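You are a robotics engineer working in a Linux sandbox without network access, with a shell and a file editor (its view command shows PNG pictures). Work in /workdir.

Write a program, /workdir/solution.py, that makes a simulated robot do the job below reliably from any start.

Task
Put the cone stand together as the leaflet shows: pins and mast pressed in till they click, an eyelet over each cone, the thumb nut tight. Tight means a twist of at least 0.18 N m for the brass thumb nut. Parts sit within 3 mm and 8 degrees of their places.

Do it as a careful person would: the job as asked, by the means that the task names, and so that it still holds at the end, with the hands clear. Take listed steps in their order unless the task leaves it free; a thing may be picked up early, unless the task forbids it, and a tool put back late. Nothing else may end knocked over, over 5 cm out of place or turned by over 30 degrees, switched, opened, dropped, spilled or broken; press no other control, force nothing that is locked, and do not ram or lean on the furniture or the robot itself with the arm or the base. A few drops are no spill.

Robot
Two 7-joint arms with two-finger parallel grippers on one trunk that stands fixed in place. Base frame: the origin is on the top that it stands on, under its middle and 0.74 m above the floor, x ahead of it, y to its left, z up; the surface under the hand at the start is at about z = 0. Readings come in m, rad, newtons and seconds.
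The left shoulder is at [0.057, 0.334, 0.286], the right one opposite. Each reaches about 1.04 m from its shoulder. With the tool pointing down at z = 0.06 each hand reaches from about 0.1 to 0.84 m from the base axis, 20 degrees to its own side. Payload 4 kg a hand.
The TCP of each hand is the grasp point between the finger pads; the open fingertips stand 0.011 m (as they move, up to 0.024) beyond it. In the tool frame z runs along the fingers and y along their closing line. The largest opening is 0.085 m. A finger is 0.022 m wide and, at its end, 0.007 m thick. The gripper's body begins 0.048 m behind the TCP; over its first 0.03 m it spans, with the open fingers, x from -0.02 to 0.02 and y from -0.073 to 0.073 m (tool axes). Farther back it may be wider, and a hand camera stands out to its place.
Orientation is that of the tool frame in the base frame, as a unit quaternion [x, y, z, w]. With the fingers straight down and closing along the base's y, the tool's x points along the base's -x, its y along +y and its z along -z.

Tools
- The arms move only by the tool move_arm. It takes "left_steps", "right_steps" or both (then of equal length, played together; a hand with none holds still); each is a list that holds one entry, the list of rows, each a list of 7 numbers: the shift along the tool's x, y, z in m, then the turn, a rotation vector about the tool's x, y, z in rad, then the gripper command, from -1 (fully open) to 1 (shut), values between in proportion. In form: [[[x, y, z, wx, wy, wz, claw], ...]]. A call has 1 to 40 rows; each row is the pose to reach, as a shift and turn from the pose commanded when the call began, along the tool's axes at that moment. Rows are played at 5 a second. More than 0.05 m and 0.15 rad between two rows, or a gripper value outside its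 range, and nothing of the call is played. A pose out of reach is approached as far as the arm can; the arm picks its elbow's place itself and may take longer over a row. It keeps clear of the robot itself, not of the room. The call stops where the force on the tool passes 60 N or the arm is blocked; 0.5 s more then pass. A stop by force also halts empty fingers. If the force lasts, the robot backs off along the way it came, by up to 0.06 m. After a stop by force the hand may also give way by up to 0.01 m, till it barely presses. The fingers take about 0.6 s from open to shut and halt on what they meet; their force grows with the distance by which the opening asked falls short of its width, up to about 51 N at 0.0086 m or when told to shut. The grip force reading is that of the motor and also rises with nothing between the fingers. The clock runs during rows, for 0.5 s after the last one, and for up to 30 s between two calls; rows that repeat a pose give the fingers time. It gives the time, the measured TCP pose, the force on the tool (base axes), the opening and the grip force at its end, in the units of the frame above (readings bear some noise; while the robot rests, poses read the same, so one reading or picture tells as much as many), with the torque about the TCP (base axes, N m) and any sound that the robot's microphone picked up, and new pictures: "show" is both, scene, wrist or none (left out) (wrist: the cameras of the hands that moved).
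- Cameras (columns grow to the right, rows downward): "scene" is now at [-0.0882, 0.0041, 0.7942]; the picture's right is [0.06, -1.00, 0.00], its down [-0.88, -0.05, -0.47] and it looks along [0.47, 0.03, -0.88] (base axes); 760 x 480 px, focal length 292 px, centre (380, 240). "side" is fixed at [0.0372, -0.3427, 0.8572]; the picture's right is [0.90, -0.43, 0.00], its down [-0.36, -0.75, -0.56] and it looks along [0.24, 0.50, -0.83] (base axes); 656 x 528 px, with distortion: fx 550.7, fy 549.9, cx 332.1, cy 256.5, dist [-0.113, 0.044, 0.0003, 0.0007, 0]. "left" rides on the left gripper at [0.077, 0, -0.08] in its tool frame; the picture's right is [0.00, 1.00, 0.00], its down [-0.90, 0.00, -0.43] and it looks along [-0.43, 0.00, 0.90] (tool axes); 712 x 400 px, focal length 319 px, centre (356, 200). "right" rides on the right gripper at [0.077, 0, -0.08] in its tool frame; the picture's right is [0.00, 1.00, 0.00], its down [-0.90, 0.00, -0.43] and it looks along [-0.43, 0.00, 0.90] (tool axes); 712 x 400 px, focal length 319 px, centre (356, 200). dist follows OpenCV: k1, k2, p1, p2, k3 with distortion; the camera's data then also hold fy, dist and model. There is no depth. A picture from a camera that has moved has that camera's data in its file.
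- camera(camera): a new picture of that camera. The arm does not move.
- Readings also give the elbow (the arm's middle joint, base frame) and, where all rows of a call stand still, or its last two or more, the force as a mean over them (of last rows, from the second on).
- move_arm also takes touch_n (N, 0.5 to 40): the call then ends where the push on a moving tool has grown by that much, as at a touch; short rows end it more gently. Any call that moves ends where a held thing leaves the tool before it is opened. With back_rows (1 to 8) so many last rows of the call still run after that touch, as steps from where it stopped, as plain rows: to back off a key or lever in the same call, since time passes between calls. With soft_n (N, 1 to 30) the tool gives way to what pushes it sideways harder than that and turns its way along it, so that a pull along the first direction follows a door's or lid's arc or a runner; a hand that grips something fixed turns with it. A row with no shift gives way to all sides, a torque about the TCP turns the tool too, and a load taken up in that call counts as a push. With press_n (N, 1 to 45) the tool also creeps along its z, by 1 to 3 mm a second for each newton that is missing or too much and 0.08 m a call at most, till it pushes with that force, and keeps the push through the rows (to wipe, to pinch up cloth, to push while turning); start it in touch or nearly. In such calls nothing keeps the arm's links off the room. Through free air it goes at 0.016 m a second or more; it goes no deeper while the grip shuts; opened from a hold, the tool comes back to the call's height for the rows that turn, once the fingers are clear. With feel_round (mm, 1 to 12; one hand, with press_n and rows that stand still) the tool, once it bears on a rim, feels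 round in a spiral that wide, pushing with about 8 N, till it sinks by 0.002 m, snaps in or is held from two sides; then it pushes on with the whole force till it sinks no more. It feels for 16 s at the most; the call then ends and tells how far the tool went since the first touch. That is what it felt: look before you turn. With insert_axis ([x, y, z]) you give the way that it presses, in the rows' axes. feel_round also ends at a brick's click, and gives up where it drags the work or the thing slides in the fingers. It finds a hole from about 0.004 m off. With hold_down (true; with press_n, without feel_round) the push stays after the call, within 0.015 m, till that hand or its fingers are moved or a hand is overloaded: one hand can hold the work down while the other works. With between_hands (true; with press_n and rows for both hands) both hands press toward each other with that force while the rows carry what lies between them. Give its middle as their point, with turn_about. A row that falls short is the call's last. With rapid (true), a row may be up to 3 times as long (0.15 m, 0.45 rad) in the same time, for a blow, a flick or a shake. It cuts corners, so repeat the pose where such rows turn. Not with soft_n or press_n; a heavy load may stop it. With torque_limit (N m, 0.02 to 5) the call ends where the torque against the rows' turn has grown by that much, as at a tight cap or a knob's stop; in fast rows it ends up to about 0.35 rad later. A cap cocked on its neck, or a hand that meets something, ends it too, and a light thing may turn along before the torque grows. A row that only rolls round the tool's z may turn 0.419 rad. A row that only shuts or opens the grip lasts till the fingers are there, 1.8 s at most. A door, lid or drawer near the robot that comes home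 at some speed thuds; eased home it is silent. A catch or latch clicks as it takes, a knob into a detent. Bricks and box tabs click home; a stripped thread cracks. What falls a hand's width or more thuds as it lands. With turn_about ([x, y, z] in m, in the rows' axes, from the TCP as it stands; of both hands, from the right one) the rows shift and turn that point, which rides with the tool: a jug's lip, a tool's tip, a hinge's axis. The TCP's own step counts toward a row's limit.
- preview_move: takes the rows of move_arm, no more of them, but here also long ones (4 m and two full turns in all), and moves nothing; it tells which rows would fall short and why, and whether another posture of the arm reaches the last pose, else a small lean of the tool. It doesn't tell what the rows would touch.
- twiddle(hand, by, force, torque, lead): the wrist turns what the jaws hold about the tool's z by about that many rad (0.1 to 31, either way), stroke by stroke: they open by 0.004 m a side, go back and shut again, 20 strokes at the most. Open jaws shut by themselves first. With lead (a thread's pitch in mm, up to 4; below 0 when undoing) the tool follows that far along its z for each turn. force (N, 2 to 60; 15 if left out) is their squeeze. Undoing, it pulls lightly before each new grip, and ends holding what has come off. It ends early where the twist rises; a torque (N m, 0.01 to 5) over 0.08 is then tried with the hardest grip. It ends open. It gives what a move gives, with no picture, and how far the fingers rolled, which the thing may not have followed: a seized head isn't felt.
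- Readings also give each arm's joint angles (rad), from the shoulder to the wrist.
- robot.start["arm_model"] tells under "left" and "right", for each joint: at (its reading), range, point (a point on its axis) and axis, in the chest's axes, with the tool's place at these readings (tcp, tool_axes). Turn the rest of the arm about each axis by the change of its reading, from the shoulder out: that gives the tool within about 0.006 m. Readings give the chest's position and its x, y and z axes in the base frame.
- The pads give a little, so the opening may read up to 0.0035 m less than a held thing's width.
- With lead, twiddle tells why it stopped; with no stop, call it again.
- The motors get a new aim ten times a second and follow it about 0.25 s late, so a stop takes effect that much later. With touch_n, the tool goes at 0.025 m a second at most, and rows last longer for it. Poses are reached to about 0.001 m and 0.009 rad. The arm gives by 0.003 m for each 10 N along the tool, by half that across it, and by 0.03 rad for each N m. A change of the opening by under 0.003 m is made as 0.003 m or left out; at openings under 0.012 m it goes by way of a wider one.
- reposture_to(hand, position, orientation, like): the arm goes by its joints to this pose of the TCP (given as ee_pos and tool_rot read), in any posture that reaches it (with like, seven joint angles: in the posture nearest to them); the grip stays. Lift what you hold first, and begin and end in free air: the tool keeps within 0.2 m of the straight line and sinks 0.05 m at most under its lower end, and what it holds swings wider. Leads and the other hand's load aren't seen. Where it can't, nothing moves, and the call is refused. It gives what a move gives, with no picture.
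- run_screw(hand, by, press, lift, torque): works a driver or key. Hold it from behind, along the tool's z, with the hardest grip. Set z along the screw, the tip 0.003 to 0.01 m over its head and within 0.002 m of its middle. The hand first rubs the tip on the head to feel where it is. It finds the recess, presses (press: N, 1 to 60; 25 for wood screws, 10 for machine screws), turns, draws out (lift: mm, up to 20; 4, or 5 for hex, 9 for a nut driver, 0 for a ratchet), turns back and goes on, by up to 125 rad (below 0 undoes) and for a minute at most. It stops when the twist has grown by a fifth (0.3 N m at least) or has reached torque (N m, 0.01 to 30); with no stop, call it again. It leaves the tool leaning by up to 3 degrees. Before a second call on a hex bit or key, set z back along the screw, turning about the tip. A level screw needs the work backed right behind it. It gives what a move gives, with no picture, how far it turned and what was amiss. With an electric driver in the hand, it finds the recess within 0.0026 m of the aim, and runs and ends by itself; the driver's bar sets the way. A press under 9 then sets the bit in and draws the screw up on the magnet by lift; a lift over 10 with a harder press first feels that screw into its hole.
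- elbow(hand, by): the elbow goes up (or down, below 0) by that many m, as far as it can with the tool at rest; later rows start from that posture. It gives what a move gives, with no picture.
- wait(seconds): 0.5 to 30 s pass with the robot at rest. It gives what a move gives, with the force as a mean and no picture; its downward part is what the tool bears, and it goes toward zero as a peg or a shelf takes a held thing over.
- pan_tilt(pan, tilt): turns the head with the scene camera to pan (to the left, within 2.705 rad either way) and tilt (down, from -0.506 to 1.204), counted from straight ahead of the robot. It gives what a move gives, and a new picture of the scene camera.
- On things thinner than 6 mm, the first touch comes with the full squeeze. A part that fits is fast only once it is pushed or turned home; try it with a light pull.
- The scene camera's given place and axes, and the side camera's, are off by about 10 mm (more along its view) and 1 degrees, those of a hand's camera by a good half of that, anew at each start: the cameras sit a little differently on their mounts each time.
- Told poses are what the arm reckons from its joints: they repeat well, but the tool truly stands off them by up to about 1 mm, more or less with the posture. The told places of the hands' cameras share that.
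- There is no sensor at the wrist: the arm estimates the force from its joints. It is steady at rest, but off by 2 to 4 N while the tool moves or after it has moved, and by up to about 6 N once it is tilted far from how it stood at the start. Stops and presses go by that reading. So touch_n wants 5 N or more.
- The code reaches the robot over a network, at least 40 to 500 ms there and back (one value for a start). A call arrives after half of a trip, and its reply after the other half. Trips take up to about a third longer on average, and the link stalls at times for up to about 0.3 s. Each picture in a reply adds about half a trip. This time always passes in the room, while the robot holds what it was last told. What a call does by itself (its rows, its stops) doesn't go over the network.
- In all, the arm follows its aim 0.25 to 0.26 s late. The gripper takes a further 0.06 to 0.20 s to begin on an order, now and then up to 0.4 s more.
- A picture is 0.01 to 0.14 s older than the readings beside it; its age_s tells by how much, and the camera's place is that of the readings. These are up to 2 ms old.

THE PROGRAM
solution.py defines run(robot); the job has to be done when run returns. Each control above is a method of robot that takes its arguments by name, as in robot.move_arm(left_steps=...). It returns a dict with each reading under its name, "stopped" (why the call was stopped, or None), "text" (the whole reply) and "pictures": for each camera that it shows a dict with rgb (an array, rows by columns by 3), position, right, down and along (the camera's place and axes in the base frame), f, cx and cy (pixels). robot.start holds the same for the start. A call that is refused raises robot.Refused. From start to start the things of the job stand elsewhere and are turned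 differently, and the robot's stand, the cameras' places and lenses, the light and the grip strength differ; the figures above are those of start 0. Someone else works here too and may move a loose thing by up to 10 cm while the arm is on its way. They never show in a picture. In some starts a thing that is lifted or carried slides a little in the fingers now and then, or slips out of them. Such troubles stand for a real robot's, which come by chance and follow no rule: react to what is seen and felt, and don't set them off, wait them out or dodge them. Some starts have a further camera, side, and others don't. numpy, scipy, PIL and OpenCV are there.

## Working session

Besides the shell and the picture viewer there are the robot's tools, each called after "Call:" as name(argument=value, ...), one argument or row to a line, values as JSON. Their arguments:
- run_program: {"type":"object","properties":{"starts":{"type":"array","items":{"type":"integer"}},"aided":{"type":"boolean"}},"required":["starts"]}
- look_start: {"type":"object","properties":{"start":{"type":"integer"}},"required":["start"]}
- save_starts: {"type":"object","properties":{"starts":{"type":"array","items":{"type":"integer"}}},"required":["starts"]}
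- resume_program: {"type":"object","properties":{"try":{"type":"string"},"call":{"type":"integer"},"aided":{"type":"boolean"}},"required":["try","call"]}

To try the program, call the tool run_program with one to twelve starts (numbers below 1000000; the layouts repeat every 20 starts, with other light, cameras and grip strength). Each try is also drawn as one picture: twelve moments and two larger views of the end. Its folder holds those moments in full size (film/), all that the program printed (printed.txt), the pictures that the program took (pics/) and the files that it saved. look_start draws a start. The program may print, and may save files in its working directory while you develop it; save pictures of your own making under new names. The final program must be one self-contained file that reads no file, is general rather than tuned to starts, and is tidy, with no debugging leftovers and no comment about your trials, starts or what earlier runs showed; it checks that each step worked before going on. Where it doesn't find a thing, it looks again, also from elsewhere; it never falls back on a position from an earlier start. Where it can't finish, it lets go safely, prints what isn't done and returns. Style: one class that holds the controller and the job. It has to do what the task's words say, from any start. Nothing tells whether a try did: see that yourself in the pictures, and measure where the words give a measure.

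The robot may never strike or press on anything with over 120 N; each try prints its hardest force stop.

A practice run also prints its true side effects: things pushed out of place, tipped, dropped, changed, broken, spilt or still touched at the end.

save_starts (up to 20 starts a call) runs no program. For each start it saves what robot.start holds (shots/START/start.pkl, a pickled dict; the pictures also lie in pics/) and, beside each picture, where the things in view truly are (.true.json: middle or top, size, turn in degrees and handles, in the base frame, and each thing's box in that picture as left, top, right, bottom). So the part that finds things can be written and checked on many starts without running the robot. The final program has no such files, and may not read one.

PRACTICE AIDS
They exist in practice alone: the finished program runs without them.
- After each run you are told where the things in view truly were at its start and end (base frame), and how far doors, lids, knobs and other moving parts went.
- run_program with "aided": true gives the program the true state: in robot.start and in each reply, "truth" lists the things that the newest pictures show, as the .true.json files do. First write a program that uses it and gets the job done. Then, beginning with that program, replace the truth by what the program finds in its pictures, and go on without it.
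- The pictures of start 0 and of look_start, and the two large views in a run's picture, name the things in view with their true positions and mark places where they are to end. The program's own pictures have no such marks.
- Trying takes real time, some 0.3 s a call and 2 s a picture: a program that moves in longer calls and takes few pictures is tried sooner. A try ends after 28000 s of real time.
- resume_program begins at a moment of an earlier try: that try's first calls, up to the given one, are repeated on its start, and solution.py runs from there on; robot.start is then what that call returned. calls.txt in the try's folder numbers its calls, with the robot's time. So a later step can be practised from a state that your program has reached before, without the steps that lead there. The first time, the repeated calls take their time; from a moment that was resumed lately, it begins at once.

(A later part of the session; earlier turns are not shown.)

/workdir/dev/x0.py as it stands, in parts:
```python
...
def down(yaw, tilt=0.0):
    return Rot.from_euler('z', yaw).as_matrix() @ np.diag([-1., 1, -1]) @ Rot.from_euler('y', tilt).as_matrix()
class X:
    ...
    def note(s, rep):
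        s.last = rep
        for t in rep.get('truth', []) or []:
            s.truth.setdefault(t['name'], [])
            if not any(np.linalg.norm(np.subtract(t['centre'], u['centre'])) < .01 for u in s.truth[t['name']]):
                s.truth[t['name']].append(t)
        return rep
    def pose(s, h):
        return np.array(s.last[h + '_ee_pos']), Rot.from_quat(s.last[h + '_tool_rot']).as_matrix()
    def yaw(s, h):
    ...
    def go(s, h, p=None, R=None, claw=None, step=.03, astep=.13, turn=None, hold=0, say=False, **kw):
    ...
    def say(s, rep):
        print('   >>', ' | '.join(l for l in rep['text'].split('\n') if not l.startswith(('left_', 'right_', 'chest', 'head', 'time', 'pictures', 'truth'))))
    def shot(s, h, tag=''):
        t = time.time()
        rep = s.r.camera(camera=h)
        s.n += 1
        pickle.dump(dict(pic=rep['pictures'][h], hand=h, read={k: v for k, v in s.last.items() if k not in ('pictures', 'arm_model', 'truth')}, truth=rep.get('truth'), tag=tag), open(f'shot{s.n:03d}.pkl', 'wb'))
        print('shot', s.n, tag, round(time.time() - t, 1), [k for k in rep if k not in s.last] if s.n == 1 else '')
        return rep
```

View /workdir/v/a.png

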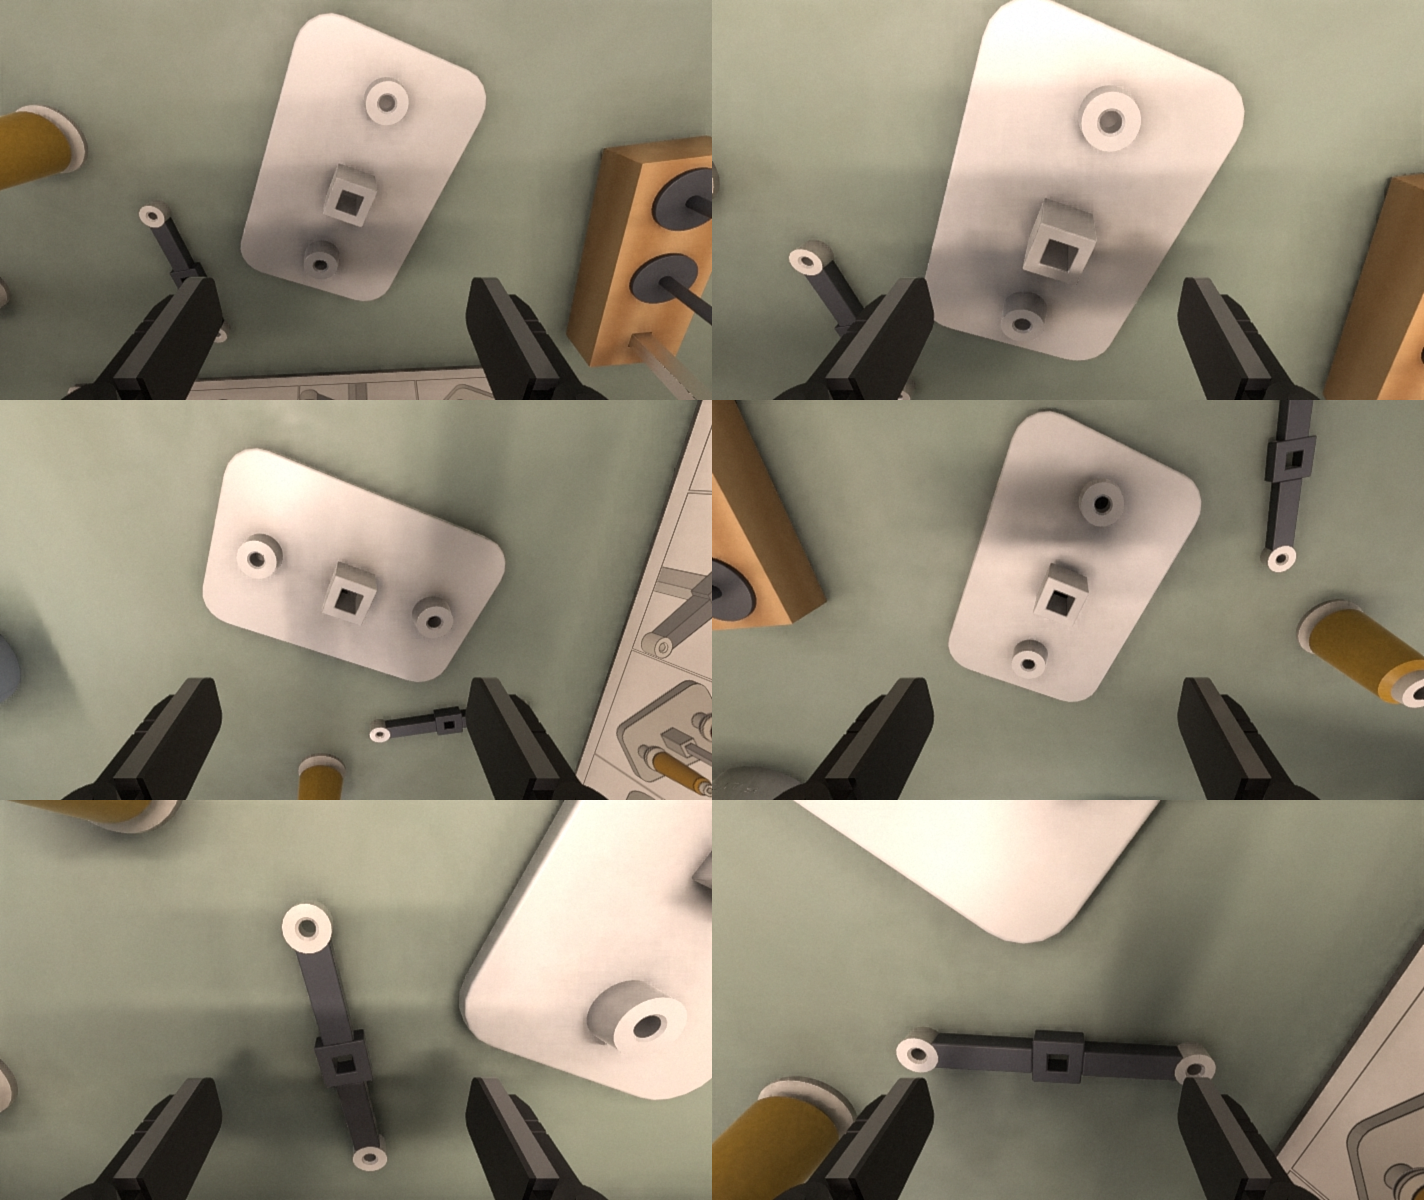

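View /workdir/v/b.png

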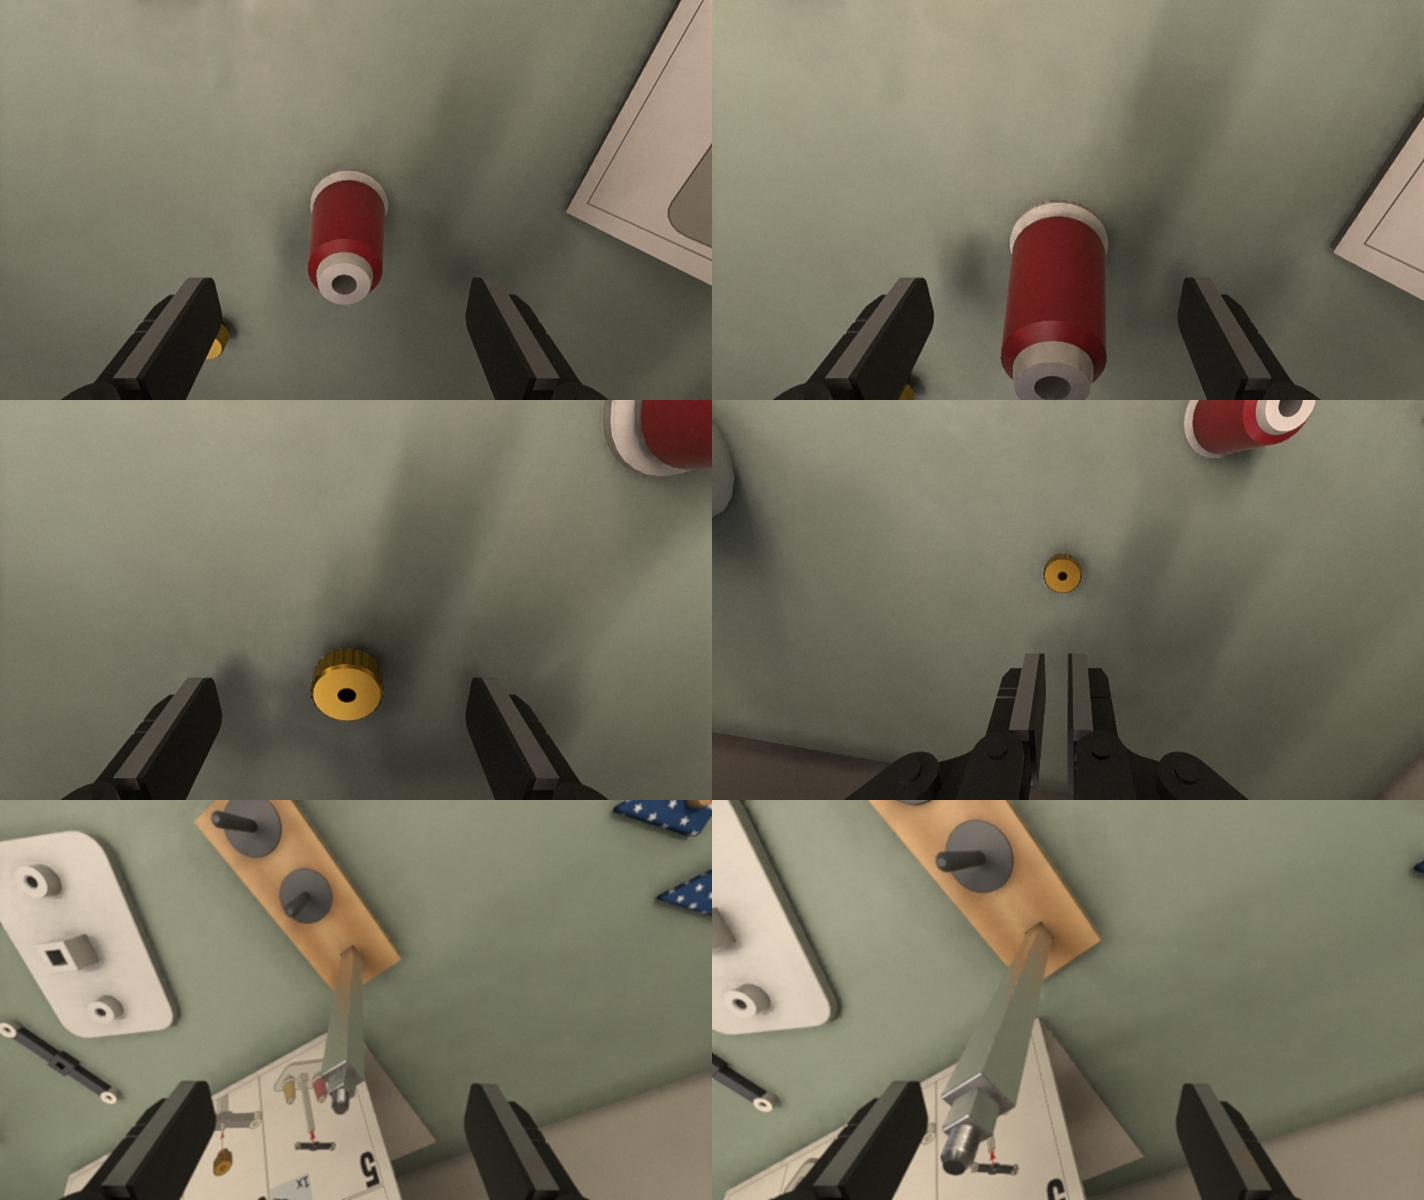

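```bash
cd /workdir; cat > dev/u.py <<'E'
import cv2,numpy as np,glob,pickle,os
def shots(run):
    return [pickle.load(open(f,'rb')) for f in sorted(glob.glob(f'{run}/shot*.pkl'))]
def crop(im,u,v,r,z):
    im=cv2.copyMakeBorder(im,r,r,r,r,cv2.BORDER_CONSTANT)
    return cv2.resize(im[v:v+2*r,u:u+2*r],None,fx=z,fy=z,interpolation=cv2.INTER_CUBIC)
def grid(ims,n,name='v/a.png',rgb=True):
    ims=list(ims)
    h=max(i.shape[0] for i in ims); w=max(i.shape[1] for i in ims)
    ims=[cv2.copyMakeBorder(i,0,h-i.shape[0],0,w-i.shape[1],cv2.BORDER_CONSTANT) for i in ims]
    while len(ims)%n: ims.append(np.zeros_like(ims[0]))
    g=np.vstack([np.hstack(ims[i:i+n]) for i in range(0,len(ims),n)])
    cv2.imwrite(name,g[:,:,::-1] if rgb else g)
E
python3 -c "
from dev.u import *
S=shots('runs/003_start3'); I=lambda i:S[i-1]['pic']['rgb']
grid([crop(I(3),398,125,50,4),crop(I(3),348,240,50,4),crop(I(6),640,215,50,4),crop(I(7),345,255,50,4),crop(I(7),215,255,50,4),crop(I(10),347,285,50,4),crop(I(18),262,325,50,4),crop(I(18),262,60,50,4)],4)
"
```

```text
(no output)
```

View /workdir/v/a.png

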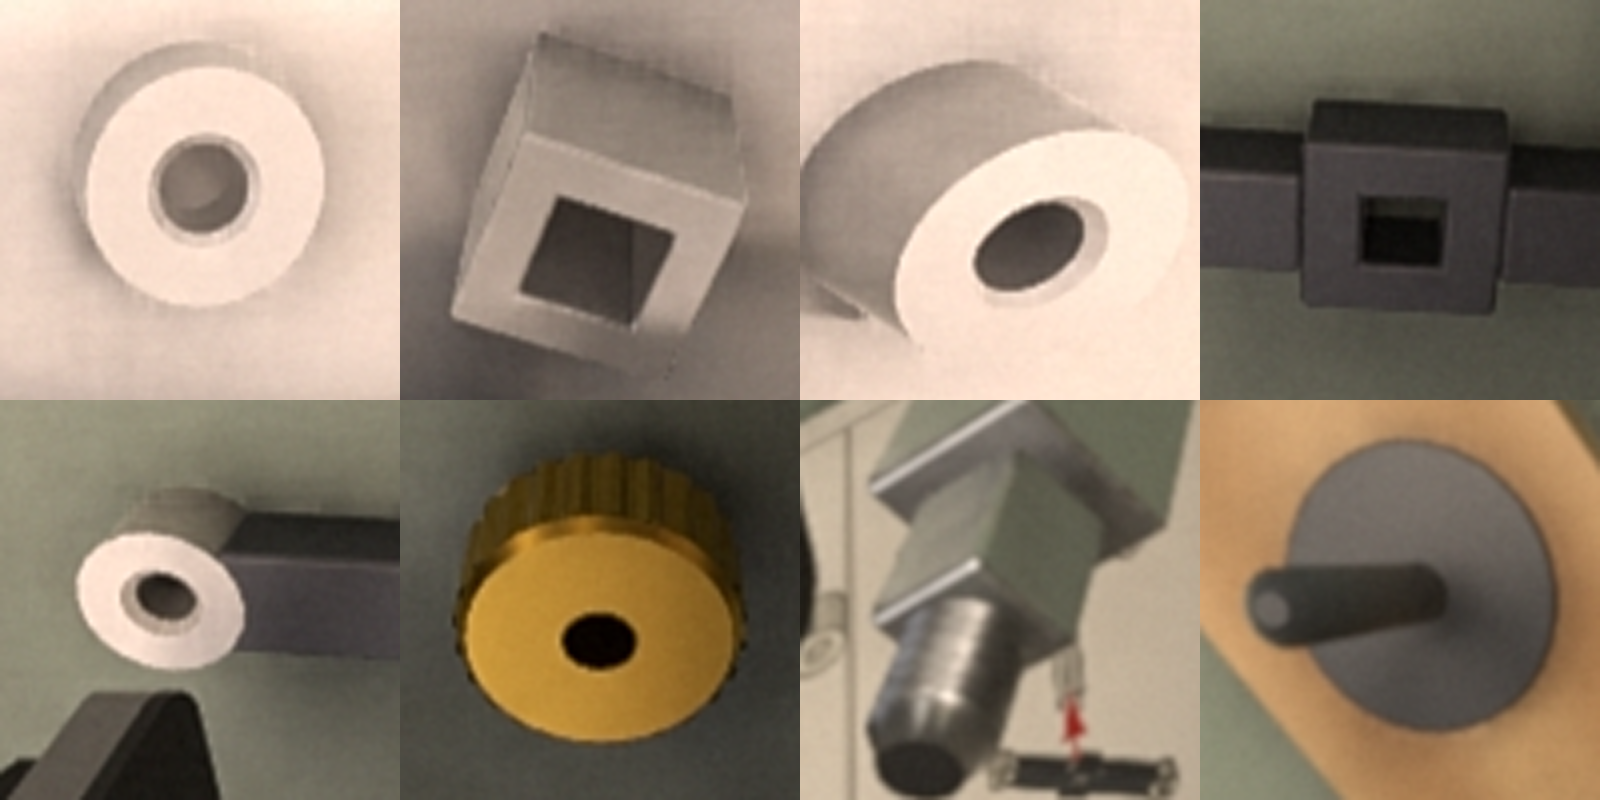

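```bash
cd /workdir; cat > dev/a_geom.py <<'E'
from types import SimpleNamespace as Rec

import cv2
import numpy as np
from scipy.spatial.transform import Rotation

MM = 0.001
UP = np.array([0.0, 0.0, 1.0])


# ---------------------------------------------------------------- poses (4 x 4 matrices)

def frame(place=(0, 0, 0), turn=(0, 0, 0)):
    """Pose from a position and a rotation vector."""
    pose = np.eye(4)
    pose[:3, :3] = cv2.Rodrigues(np.array(turn, float))[0]
    pose[:3, 3] = place
    return pose


def upright(place, yaw=0.0):
    return frame(place, (0, 0, yaw))


def inverse(pose):
    out = np.eye(4)
    out[:3, :3] = pose[:3, :3].T
    out[:3, 3] = -pose[:3, 3] @ pose[:3, :3]
    return out


def carry(pose, points):
    return np.asarray(points) @ pose[:3, :3].T + pose[:3, 3]


def shifted(pose, by):
    """The pose moved along the base's axes."""
    out = pose.copy()
    out[:3, 3] += by
    return out


def turn_of(matrix):
    return Rotation.from_matrix(matrix[:3, :3]).as_rotvec()


def heading(pose):
    return np.arctan2(pose[1, 0] - pose[0, 1], pose[0, 0] + pose[1, 1])


def lean(pose):
    return np.arccos(np.clip(pose[2, 2], -1, 1))


def wrap(angle, period=2 * np.pi):
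    return (angle + period / 2) % period - period / 2


def unit(vector):
    return vector / np.maximum(np.linalg.norm(vector, axis=-1, keepdims=True), 1e-12)


def norm(vector):
    return np.linalg.norm(vector, axis=-1)


# ---------------------------------------------------------------- shapes (drawn in mm)

def ring(radius, x=0.0, sides=32):
    angle = np.arange(sides) * 2 * np.pi / sides
    return np.c_[x + radius * np.cos(angle), radius * np.sin(angle)]


def oblong(length, width, x=0.0, y=0.0, corner=0.0):
    signs = np.array([(1, 1), (-1, 1), (-1, -1), (1, -1)])
    points = signs * [length / 2 - corner, width / 2 - corner] + [x, y]
    if not corner:
        return points
    angle = (np.arange(4)[:, None] + np.linspace(0, 1, 7)) * np.pi / 2
    return (points[:, None] + corner * np.stack([np.cos(angle), np.sin(angle)], -1)).reshape(-1, 2)


def piece(foot, z0, z1, top=None, trust=(0, 0, 0), step=2.5):
    """A convex solid between two outlines. trust weighs its lower, side and upper edges.

    An edge sample is: point, direction, the normals of its two faces, weight, is a crease.
    """
    low = np.c_[foot, np.full(len(foot), z0)] * MM
    high = np.c_[foot if top is None else top, np.full(len(foot), z1)] * MM
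    walls = unit(np.cross(np.roll(low, -1, 0) - low, high - low))
    normals = np.vstack([walls, UP, -UP])
    planes = np.c_[normals, (normals * np.vstack([low, high[0], low[0]])).sum(1)]
    samples = []
    for i, wall in enumerate(walls):
        j = (i + 1) % len(walls)
        for a, b, other, weight, crease in ((low[i], low[j], -UP, trust[0], True),
                                            (low[i], high[i], walls[i - 1], trust[1], len(walls) == 4),
                                            (high[i], high[j], UP, trust[2], True)):
            count = max(1, round(norm(b - a) / (step * MM))) if weight else 0
            for t in (np.arange(count) + 0.5) / max(count, 1):
                samples.append(np.r_[a + t * (b - a), unit(b - a), wall, other, weight, crease])
    return Rec(planes=planes, corners=np.vstack([low, high]), edges=np.reshape(samples, (-1, 14)))


def mouth(outline, z, trust=1.0, step=1.5):
    """The rim of a hole: edges without a solid."""
    edges = piece(outline, z - 1, z, trust=(0, 0, trust), step=step).edges
    edges[:, 6:9] = UP
    return Rec(planes=None, corners=None, edges=edges)


def shape(*pieces):
    solids = [p for p in pieces if p.planes is not None]
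    corners = np.vstack([p.corners for p in solids])
    middle = (corners.min(0) + corners.max(0)) / 2
    return Rec(edges=np.vstack([p.edges for p in pieces]), solids=solids, corners=corners,
               middle=middle, radius=norm(corners - middle).max())


def hidden(points, eye, body, margin=-0.3 * MM):
    """Which points the body hides from the eye; all in the body's frame."""
    out = np.zeros(len(points), bool)
    for solid in body.solids:
        normals, offsets = solid.planes[:, :3], solid.planes[:, 3] + margin
        gap = offsets - normals @ eye
        slope = (points - eye) @ normals.T
        slope[np.abs(slope) < 1e-12] = 1e-12
        cross = gap / slope
        enter = np.where(slope < 0, cross, 0).max(1)
        leave = np.where(slope > 0, cross, 1).min(1)
        out |= enter < leave
    return out
E
cat > dev/b_edge.py <<'E'


# ---------------------------------------------------------------- pictures

def make_view(picture):
    """A picture with its camera. `told` is the camera's pose as given, `pose` as corrected."""
    rgb = np.ascontiguousarray(picture["rgb"], np.uint8)
    told = np.eye(4)
    axes = np.column_stack([picture["right"], picture["down"], picture["along"]])
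    told[:3, :3] = Rotation.from_matrix(axes).as_matrix()
    told[:3, 3] = picture["position"]
    centre = np.array([picture["cx"], picture["cy"]]) - 0.5
    light = np.log(cv2.GaussianBlur(rgb.astype(np.float32), (0, 0), 0.6) + 12)
    red, green, blue = cv2.split(light)
    tone = cv2.merge([0.3 * red + 0.5 * green + 0.2 * blue, 1.2 * (red - green), 0.7 * (green - blue)])
    return Rec(rgb=rgb, tone=tone, told=told, pose=told, f=picture["f"], centre=centre,
               size=np.array(rgb.shape[1::-1]), screens=[])


def project(view, points):
    local = (np.asarray(points) - view.pose[:3, 3]) @ view.pose[:3, :3]
    return view.centre + view.f * local[..., :2] / np.maximum(local[..., 2:], 1e-4)


def cast(view, pixels, height):
    """Where the rays through these pixels meet the level of that height."""
    flat = (np.asarray(pixels, float) - view.centre) / view.f
    rays = np.concatenate([flat, np.ones_like(flat[..., :1])], -1) @ view.pose[:3, :3].T
    eye = view.pose[:3, 3]
    return eye + rays * ((height - eye[2]) / np.minimum(rays[..., 2:], -1e-3))


def sample(image, pixels):
    spots = np.asarray(pixels, np.float32)
    rows = np.resize(spots, (-(-spots.size // 2048), 1024, 2))
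    out = cv2.remap(image, rows, None, cv2.INTER_LINEAR, borderMode=cv2.BORDER_REPLICATE)
    out = out.reshape((-1,) + image.shape[2:])[:spots.size // 2]
    return out.reshape(spots.shape[:-1] + image.shape[2:])


def in_sight(view, points, skip=None, border=4):
    """Which points lie in the picture, with no known body before them."""
    pixels = project(view, points)
    seen = ((pixels > border) & (pixels < view.size - 1 - border)).all(1)
    for name, body, pose, margin in view.screens:
        if name != skip and seen.any():
            back = inverse(pose)
            seen[seen] = ~hidden(carry(back, points[seen]), carry(back, view.pose[:3, 3]), body, margin)
    return seen


def visible_edges(view, body, pose, name=None):
    eye = carry(inverse(pose), view.pose[:3, 3])
    edges = body.edges
    sight = unit(eye - edges[:, :3])
    first, second = (sight * edges[:, 6:9]).sum(1) > 0, (sight * edges[:, 9:12]).sum(1) > 0
    index = np.flatnonzero(np.where(edges[:, 13] > 0, first | second, first != second))
    index = index[~hidden(edges[index, :3], eye, body)]
    return index[in_sight(view, carry(pose, edges[index, :3]), name)]


def edge_pixels(view, edges, pose):
    """Where edge samples show, and the direction across each."""
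    pixels = project(view, carry(pose, edges[:, :3]))
    along = unit(project(view, carry(pose, edges[:, :3] + 0.2 * MM * edges[:, 3:6])) - pixels)
    return pixels, along[:, ::-1] * [1, -1]


def match_edges(view, body, pose, reach, name=None):
    """For each visible edge sample, the picture's edge within `reach` pixels across it."""
    index = visible_edges(view, body, pose, name)
    if len(index) < 8:
        return None
    pixels, across = edge_pixels(view, body.edges[index], pose)
    along = across[:, ::-1] * [1, -1]
    steps = np.arange(-reach - 1.5, reach + 1.6, 0.5)
    line = pixels[:, None] + steps[:, None] * across[:, None]
    profile = sum(sample(view.tone, line + side * along[:, None]) for side in (-1, 0, 1)) / 3
    slope = norm(profile[:, 4:] - profile[:, :-4])
    steps = steps[3:-3]
    before, here, after = slope[:, :-2], slope[:, 1:-1], slope[:, 2:]
    peaks = (here >= before) & (here > after)
    merit = peaks * np.sqrt(here) * np.exp(-0.5 * (steps / reach) ** 2)
    rows, best = np.arange(len(index)), merit.argmax(1)
    a, b, c = before[rows, best], here[rows, best], after[rows, best]
    offset = steps[best] + np.clip(0.25 * (a - c) / np.minimum(a - 2 * b + c, -1e-6), -0.25, 0.25)
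    strength = peaks[rows, best] * np.clip((b - 0.03) / 0.12, 0, 1)
    return Rec(view=view, index=index, points=body.edges[index, :3], across=across,
               found=pixels + offset[:, None] * across, strength=strength, trust=body.edges[index, 12])


def edge_errors(match, pose):
    """Distances of the model from the found edges in pixels, and how they change with a
    shift and turn of the part (base axes) and of the camera (its own axes)."""
    view = match.view
    points = carry(pose, match.points)
    local = (points - view.pose[:3, 3]) @ view.pose[:3, :3]
    flat = local[:, :2] / local[:, 2:]
    error = ((view.centre + view.f * flat - match.found) * match.across).sum(1)
    by_local = view.f / local[:, 2:] * np.c_[match.across, -(match.across * flat).sum(1)]
    by_point = by_local @ view.pose[:3, :3].T
    by_part = np.c_[by_point, np.cross(points - pose[:3, 3], by_point)]
    return error, by_part, -np.c_[by_local, np.cross(local, by_local)]


def edge_weights(match, error, reach):
    return match.trust * match.strength / (1 + (error / max(0.5, reach / 3)) ** 2)


def nudged(pose, step):
    out = frame(turn=step[3:]) @ pose
    out[:3, 3] = pose[:3, 3] + step[:3]
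    return out
E
cat > dev/meas.py <<'E'
exec(open('/workdir/dev/a_geom.py').read()+open('/workdir/dev/b_edge.py').read())
from dev.u import *
from scipy.optimize import least_squares
def fingers(w):
    w=w*500
    return shape(*[piece(oblong(24,16,y=s*(w+7)),-50,26) for s in(1,-1)],*[piece(oblong(40,60,y=s*(w+28)),-60,-12) for s in(1,-1)])
def toolpose(read,h):
    T=np.eye(4);T[:3,:3]=Rotation.from_quat(read[h+'_tool_rot']).as_matrix();T[:3,3]=read[h+'_ee_pos'];return T
def mkview(s):
    v=make_view(s['pic']);h=s['hand'];v.hand=h
    v.screens=[('hand',fingers(s['read'][h+'_width']),toolpose(s['read'],h),3*MM)]
    v.tool=toolpose(s['read'],h)
    return v
def draw(v,items,z=3,pad=15):
    im=cv2.resize(v.rgb,None,fx=z,fy=z,interpolation=cv2.INTER_CUBIC);al=[]
    for body,pose in items:
        i=visible_edges(v,body,pose);p=project(v,carry(pose,body.edges[i,:3]));al.append(p)
        for q in (p+.5)*z-.5: cv2.circle(im,(int(q[0]*16),int(q[1]*16)),14,(0,255,255),-1,cv2.LINE_AA,4)
    al=np.vstack(al)
    if len(al)==0: return im[:10,:10]
    a=np.maximum(al.min(0)-pad,0).astype(int)*z;b=(al.max(0)+pad).astype(int)*z
    return im[a[1]:b[1],a[0]:b[0]]
def bundle(views,objs,mount,free_mount=True,reaches=(8,5,3,2,1.5,1.5),verbose=True):
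    """objs: dict name -> Rec(make, par(dict), free(list), pose, dof(list), views(list of idx)); mount: dict hand->6vec"""
    hands=sorted({v.hand for v in views}) if free_mount else []
    for reach in reaches:
        for v in views: v.pose=v.told@frame(mount[v.hand][:3],mount[v.hand][3:])
        cols=[];J=[];r=[];W=[]
        off={};n=0
        for h in hands: off[h]=n;n+=6
        for k,o in objs.items(): off[k]=n;n+=len(o.dof)+(len(o.free) if reach<=3 else 0)
        for k,o in objs.items():
            body=o.make(**o.par);fr=o.free if reach<=3 else []
            dE=[]
            for p in fr:
                e=o.make(**{**o.par,p:o.par[p]+1e-5}).edges
                if e.shape!=body.edges.shape: e=body.edges
                dE.append((e[:,:3]-body.edges[:,:3])/1e-5)
            o.rms=[]
            for i in o.views:
                m=match_edges(views[i],body,o.pose,reach)
                if m is None: continue
                e,a,b=edge_errors(m,o.pose);w=edge_weights(m,e,reach)
                j=np.zeros((len(e),n))
                if hands: j[:,off[views[i].hand]:off[views[i].hand]+6]=b
                j[:,off[k]:off[k]+len(o.dof)]=a[:,o.dof]
                for q,d in enumerate(dE): j[:,off[k]+len(o.dof)+q]=((d[m.index]@o.pose[:3,:3].T)*a[:,:3]).sum(1)
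                J.append(j);r.append(e);W.append(w);o.rms.append(round(float(np.sqrt((w*e*e).sum()/w.sum())),2))
        J=np.vstack(J);r=np.concatenate(r);W=np.concatenate(W)
        H=J.T@(J*W[:,None]);H+=np.eye(n)*2
        x=-np.linalg.solve(H,J.T@(W*r));sd=np.sqrt(np.diag(np.linalg.inv(H)))
        for h in hands: mount[h]=mount[h]+x[off[h]:off[h]+6]
        for k,o in objs.items():
            s=np.zeros(6);s[o.dof]=x[off[k]:off[k]+len(o.dof)];o.pose=nudged(o.pose,s)
            if reach<=3:
                for q,p in enumerate(o.free): o.par[p]+=x[off[k]+len(o.dof)+q]
    for v in views: v.pose=v.told@frame(mount[v.hand][:3],mount[v.hand][3:])
    if verbose:
        for h in hands: print(h,(mount[h][:3]*1e3).round(2),np.degrees(mount[h][3:]).round(2))
        for k,o in objs.items(): print(k,(o.pose[:3,3]*1e3).round(2),round(np.degrees(heading(o.pose)),2),{p:round(float(o.par[p]),2) for p in o.free},o.rms)
def mk_base(L=170,W=110,c=18,h=9,sx=55,sr=11,sz=21,hr=4.2,hz=20,q=22,qz=35,qh=12.5):
    return shape(piece(oblong(L,W,corner=c),0,h,trust=(.3,0,1),step=4),
      *[p for x in(-sx,sx) for p in(piece(ring(sr,x),h,sz,trust=(.2,.2,.5)),mouth(ring(hr,x,20),hz))],
      piece(oblong(q,q),h,qz,trust=(.2,.2,.5)),mouth(oblong(qh,qh),qz))
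def mk_bar(sx=55,er=8,ez=9,hr=2.8,hz=8.2,aw=12,az=7,q=20,qz=9,qh=8.5):
    return shape(piece(oblong(2*sx-8,aw),0,az,trust=(.5,0,1)),piece(oblong(q,q),0,qz,trust=(.5,.5,1)),mouth(oblong(qh,qh),qz),
      *[p for x in(-sx,sx) for p in(piece(ring(er,x),0,ez,trust=(.2,.2,1)),mouth(ring(hr,x,16),hz))])
def mk_cone(fr=21,fz=4,r0=18.5,r1=15,z1=55,r2=12,z2=60,tr=10,tz=66,hr=4.5):
    return shape(piece(ring(fr),0,fz,trust=(.5,0,.5)),piece(ring(r0),fz,z1,ring(r1),trust=(1,1,.5)),piece(ring(r1),z1,z2,ring(r2)),piece(ring(tr),z2,tz,trust=(1,1,1)),mouth(ring(hr),tz))
def mk_nut(r=12.3,z0=6,z1=16,tr=11.3,tz=17,hr=3):
    return shape(piece(ring(r),z0,z1,trust=(.3,.5,0)),piece(ring(r),z1,tz,ring(tr),trust=(0,0,1)),mouth(ring(hr,0,16),tz))
E
cat > m1.py <<'E'
from dev.meas import *
S=shots('runs/003_start3');V=[mkview(s) for s in S[:18]]
mount={'right':np.array([.0037,0,0,0,0,0]),'left':np.zeros(6)}
def O(make,pose,views,dof,free=None):
    import inspect
    par={k:v.default for k,v in inspect.signature(make).parameters.items()}
    return Rec(make=make,par=par,free=list(par) if free is None else free,pose=pose,dof=dof,views=views)
objs=dict(base=O(mk_base,upright([.296,.057,0],np.radians(159)),[0,1,2,3,4,5,6],[0,1,5],['c','h','sx','sr','sz','hr','hz','q','qz','qh','W']))
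bundle(V[:15],objs,mount,reaches=(14,12,10,8,5,3,3,3,2,1.5,1.5))
objs.update(bar=O(mk_bar,upright([.372,-.062,0],np.radians(-168)),[0,1,2,3,4,5,6],[0,1,5]),
 cone=O(mk_cone,upright([.383,-.228,0]),[7,8,10],[0,1]),nut=O(mk_nut,upright([.318,-.341,0]),[9,10],[0,1]))
bundle(V[:15],objs,mount,reaches=(5,5,3,3,3,2,1.5,1.5))
it=lambda k:[(objs[k].make(**objs[k].par),objs[k].pose)]
grid([draw(V[2],it('base'),2),draw(V[4],it('base'),2),draw(V[5],it('bar'),2),draw(V[7],it('cone'),4),draw(V[8],it('cone'),3),draw(V[9],it('nut'),5)],3)
E
python3 m1.py
```

```text
right [ 4.41 -3.81  7.66] [ 0.01 -0.15  0.12]
base [295.4   57.36   0.  ] 159.02 {'c': 18.0, 'h': 9.83, 'sx': 55.07, 'sr': 11.13, 'sz': 22.76, 'hr': 4.2, 'hz': 20.0, 'q': 23.7, 'qz': 34.32, 'qh': 12.36, 'W': 110.0} [0.23, 0.24, 0.29, 0.32, 0.3, 0.27, 0.18]
right [ 4.58 -4.17  8.1 ] [-0.03 -0.2   0.16]
base [295.42  57.38   0.  ] 159.01 {'c': 18.0, 'h': 9.31, 'sx': 55.09, 'sr': 11.13, 'sz': 22.24, 'hr': 4.2, 'hz': 20.0, 'q': 23.71, 'qz': 33.73, 'qh': 12.37, 'W': 110.0} [0.22, 0.26, 0.32, 0.31, 0.3, 0.29, 0.37]
bar [371.74 -62.11   0.  ] -168.33 {'sx': 55.12, 'er': 8.21, 'ez': 8.26, 'hr': 2.69, 'hz': 7.49, 'aw': 11.73, 'az': 7.6, 'q': 19.82, 'qz': 7.82, 'qh': 8.0} [0.23, 0.15, 0.18, 0.25, 0.24, 0.34, 0.27]
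cone [ 382.62 -228.51    0.  ] 0.0 {'fr': 20.97, 'fz': 1.77, 'r0': 19.27, 'r1': 14.54, 'z1': 55.47, 'r2': 12.0, 'z2': 58.85, 'tr': 9.74, 'tz': 65.39, 'hr': 4.54} [0.44, 0.44, 0.61]
nut [ 317.96 -340.41    0.  ] 0.0 {'r': 12.55, 'z0': 6.57, 'z1': 16.0, 'tr': 11.68, 'tz': 16.43, 'hr': 2.89} [0.18, 0.24]
```

View /workdir/v/a.png

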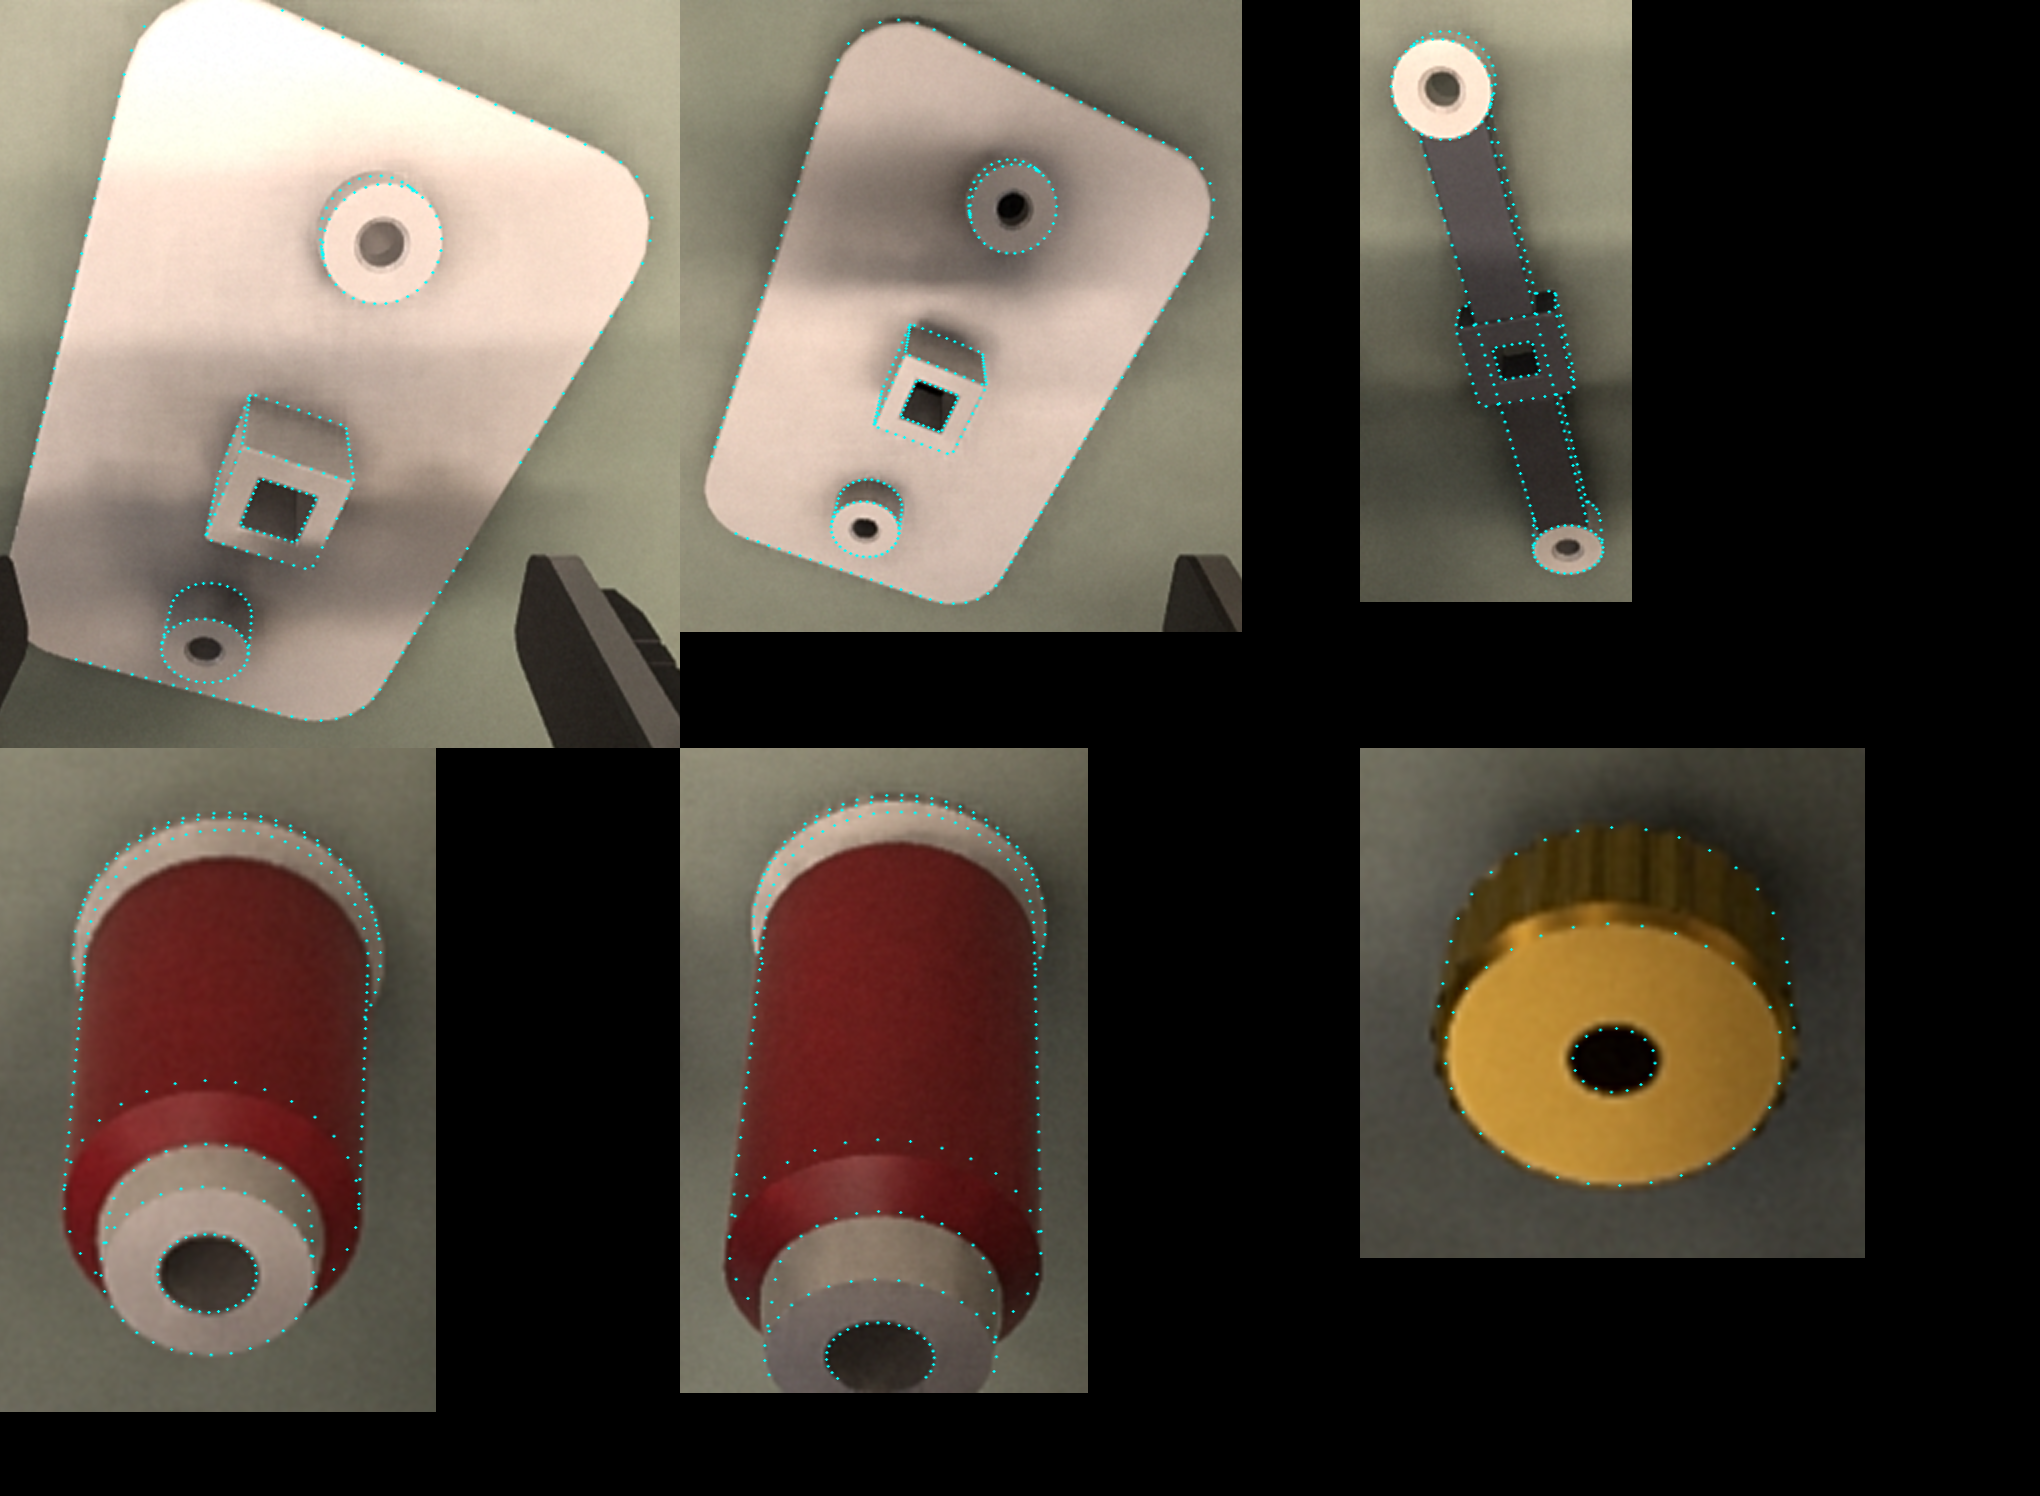

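```bash
cd /workdir; cat dev/x0.py > solution.py; cat >> solution.py <<'E'
def run(robot):
    x = X(robot); h = 'right'
    cl = lambda w: 1 - 2 * w / .085
    b = np.array([.2954, .0574, 0]); by = np.radians(159.0 - 180); u = np.array([np.cos(by), np.sin(by), 0]); Z = np.array([0, 0, 1.])
    blk = np.array([.3494, .253, 0]); ky = np.radians(7); ku = np.array([np.cos(ky), np.sin(ky), 0])
    x.go('left', [.45, .55, .40], down(0))
    def press(n, rows=5, **kw):
        t = time.time()
        rep = x.note(robot.move_arm(**{h + '_steps': [[[0, 0, 0, 0, 0, 0, x.claw[h]]] * rows]}, press_n=n, **kw))
        print('press', n, kw, rep[h + '_ee_pos'], rep[h + '_contact_force'], rep[h + '_moment'], rep[h + '_width'], rep['stopped'], rep['time']); x.say(rep)
    for k, (src, dst) in enumerate(((blk - .055 * ku, b - .055 * u), (blk, b + .055 * u))):
        x.go(h, x.pose(h)[0] * [1, 1, 0] + Z * .3)
        x.go(h, src + Z * .3, down(ky), claw=cl(.04))
        x.go(h, src + Z * .14, down(ky)); x.shot(h, 'pin')
        x.go(h, src + Z * .062, down(ky), touch_n=8, say=True); x.shot(h, 'pin')
        x.go(h, claw=1, say=True); x.shot(h, 'pin grip')
        x.go(h, src + Z * .14, step=.01, say=True); x.shot(h, 'pin held'); x.shot('side')
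        x.go(h, dst + Z * .14, down(by)); x.shot(h, 'pin held')
        x.go(h, dst + Z * .069, down(by)); x.shot(h, 'pin over')
        if k == 0:
            x.go(h, dst + Z * .045, down(by), touch_n=7, step=.002, say=True); x.shot(h, 'pin touch')
            for f in (10, 15, 20, 30, 40): press(f)
        else:
            press(40, feel_round=3)
        x.shot(h, 'pin in')
        x.go(h, claw=cl(.04)); x.go(h, dst + Z * .15); x.shot(h, 'pin done')
    for k, (src, dst) in enumerate(((np.array([.3826, -.2285, 0]), b - .055 * u), (np.array([.268, -.126, 0]), b + .055 * u))):
        x.go(h, src + Z * .16, down(by), claw=-1); x.go(h, src + Z * .1); x.shot(h, 'cone')
        x.go(h, src + Z * .045); x.shot(h, 'cone')
        x.go(h, claw=1, say=True); x.shot(h, 'cone grip')
        x.go(h, src + Z * .16); x.shot(h, 'cone held'); x.shot('side')
        x.go(h, dst + Z * .16); x.shot(h, 'cone held')
        x.go(h, dst + Z * .135); x.shot(h, 'cone over')
        x.go(h, dst + Z * .06, touch_n=7, step=.004, say=True); x.shot(h, 'cone touch')
        x.go(h, claw=cl(.06)); x.go(h, dst + Z * .16); x.shot(h, 'cone done')
    src = blk + .055 * ku
    x.go(h, b + Z * .26); x.go(h, src + Z * .26, down(ky), claw=cl(.04)); x.shot(h, 'mast')
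    x.go(h, src + Z * .2); x.shot(h, 'mast')
    x.go(h, src + Z * .16, touch_n=8); x.shot(h, 'mast')
    x.go(h, claw=1, say=True); x.shot(h, 'mast grip')
    x.go(h, src + Z * .27, step=.01, say=True); x.shot(h, 'mast held'); x.shot('side')
    x.go(h, b + Z * .27, down(by)); x.shot(h, 'mast held')
    x.go(h, b + Z * .192); x.shot(h, 'mast over'); x.shot('side')
    press(40, feel_round=3); x.shot(h, 'mast in')
    x.go(h, claw=cl(.05)); x.go(h, b + Z * .22); x.shot(h, 'mast done'); x.go(h, b + Z * .26); x.shot(h, 'mast done')
    src = np.array([.3717, -.0621, 0]); ry = np.radians(-168.3 + 180)
    x.go(h, src + Z * .26, down(ry), claw=cl(.045)); x.go(h, src + Z * .08); x.shot(h, 'bar')
    x.go(h, src + Z * .0255, touch_n=8, say=True); x.go(h, claw=1, say=True); x.shot(h, 'bar grip')
    x.go(h, src + Z * .25); x.shot(h, 'bar held'); x.go(h, b + Z * .25, down(by)); x.shot(h, 'bar held')
    x.go(h, b + Z * .226); x.shot(h, 'bar over'); x.shot('side')
    press(10, feel_round=3); x.shot(h, 'bar in')
    x.go(h, claw=cl(.05)); x.go(h, b + Z * .25); x.shot(h, 'bar done')
    src = np.array([.318, -.3404, 0])
    x.go(h, src + Z * .25, down(-1.3), claw=cl(.05)); x.go(h, src + Z * .08); x.shot(h, 'nut')
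    x.go(h, src + Z * .027, touch_n=8, say=True); x.go(h, claw=1, say=True); x.shot(h, 'nut grip')
    x.go(h, src + Z * .25); x.shot(h, 'nut held'); x.go(h, b + Z * .25, down(by - 1.57)); x.shot(h, 'nut held')
    x.go(h, b + Z * .228); x.shot(h, 'nut over'); x.shot('side')
    x.go(h, b + Z * .21, touch_n=6, step=.002, say=True); x.shot(h, 'nut touch')
    for i in range(2):
        rep = x.note(robot.twiddle(hand=h, by=31, force=25, torque=.25, lead=1.0)); print(rep[h + '_ee_pos'], rep[h + '_tool_rot'], rep[h + '_joint angles'], rep['time']); x.say(rep); x.shot(h, 'nut turned'); x.shot('side')
    x.go(h, claw=-1); x.go(h, x.pose(h)[0] + Z * .05); x.shot(h, 'end')
E
```

```text
(no output)
```

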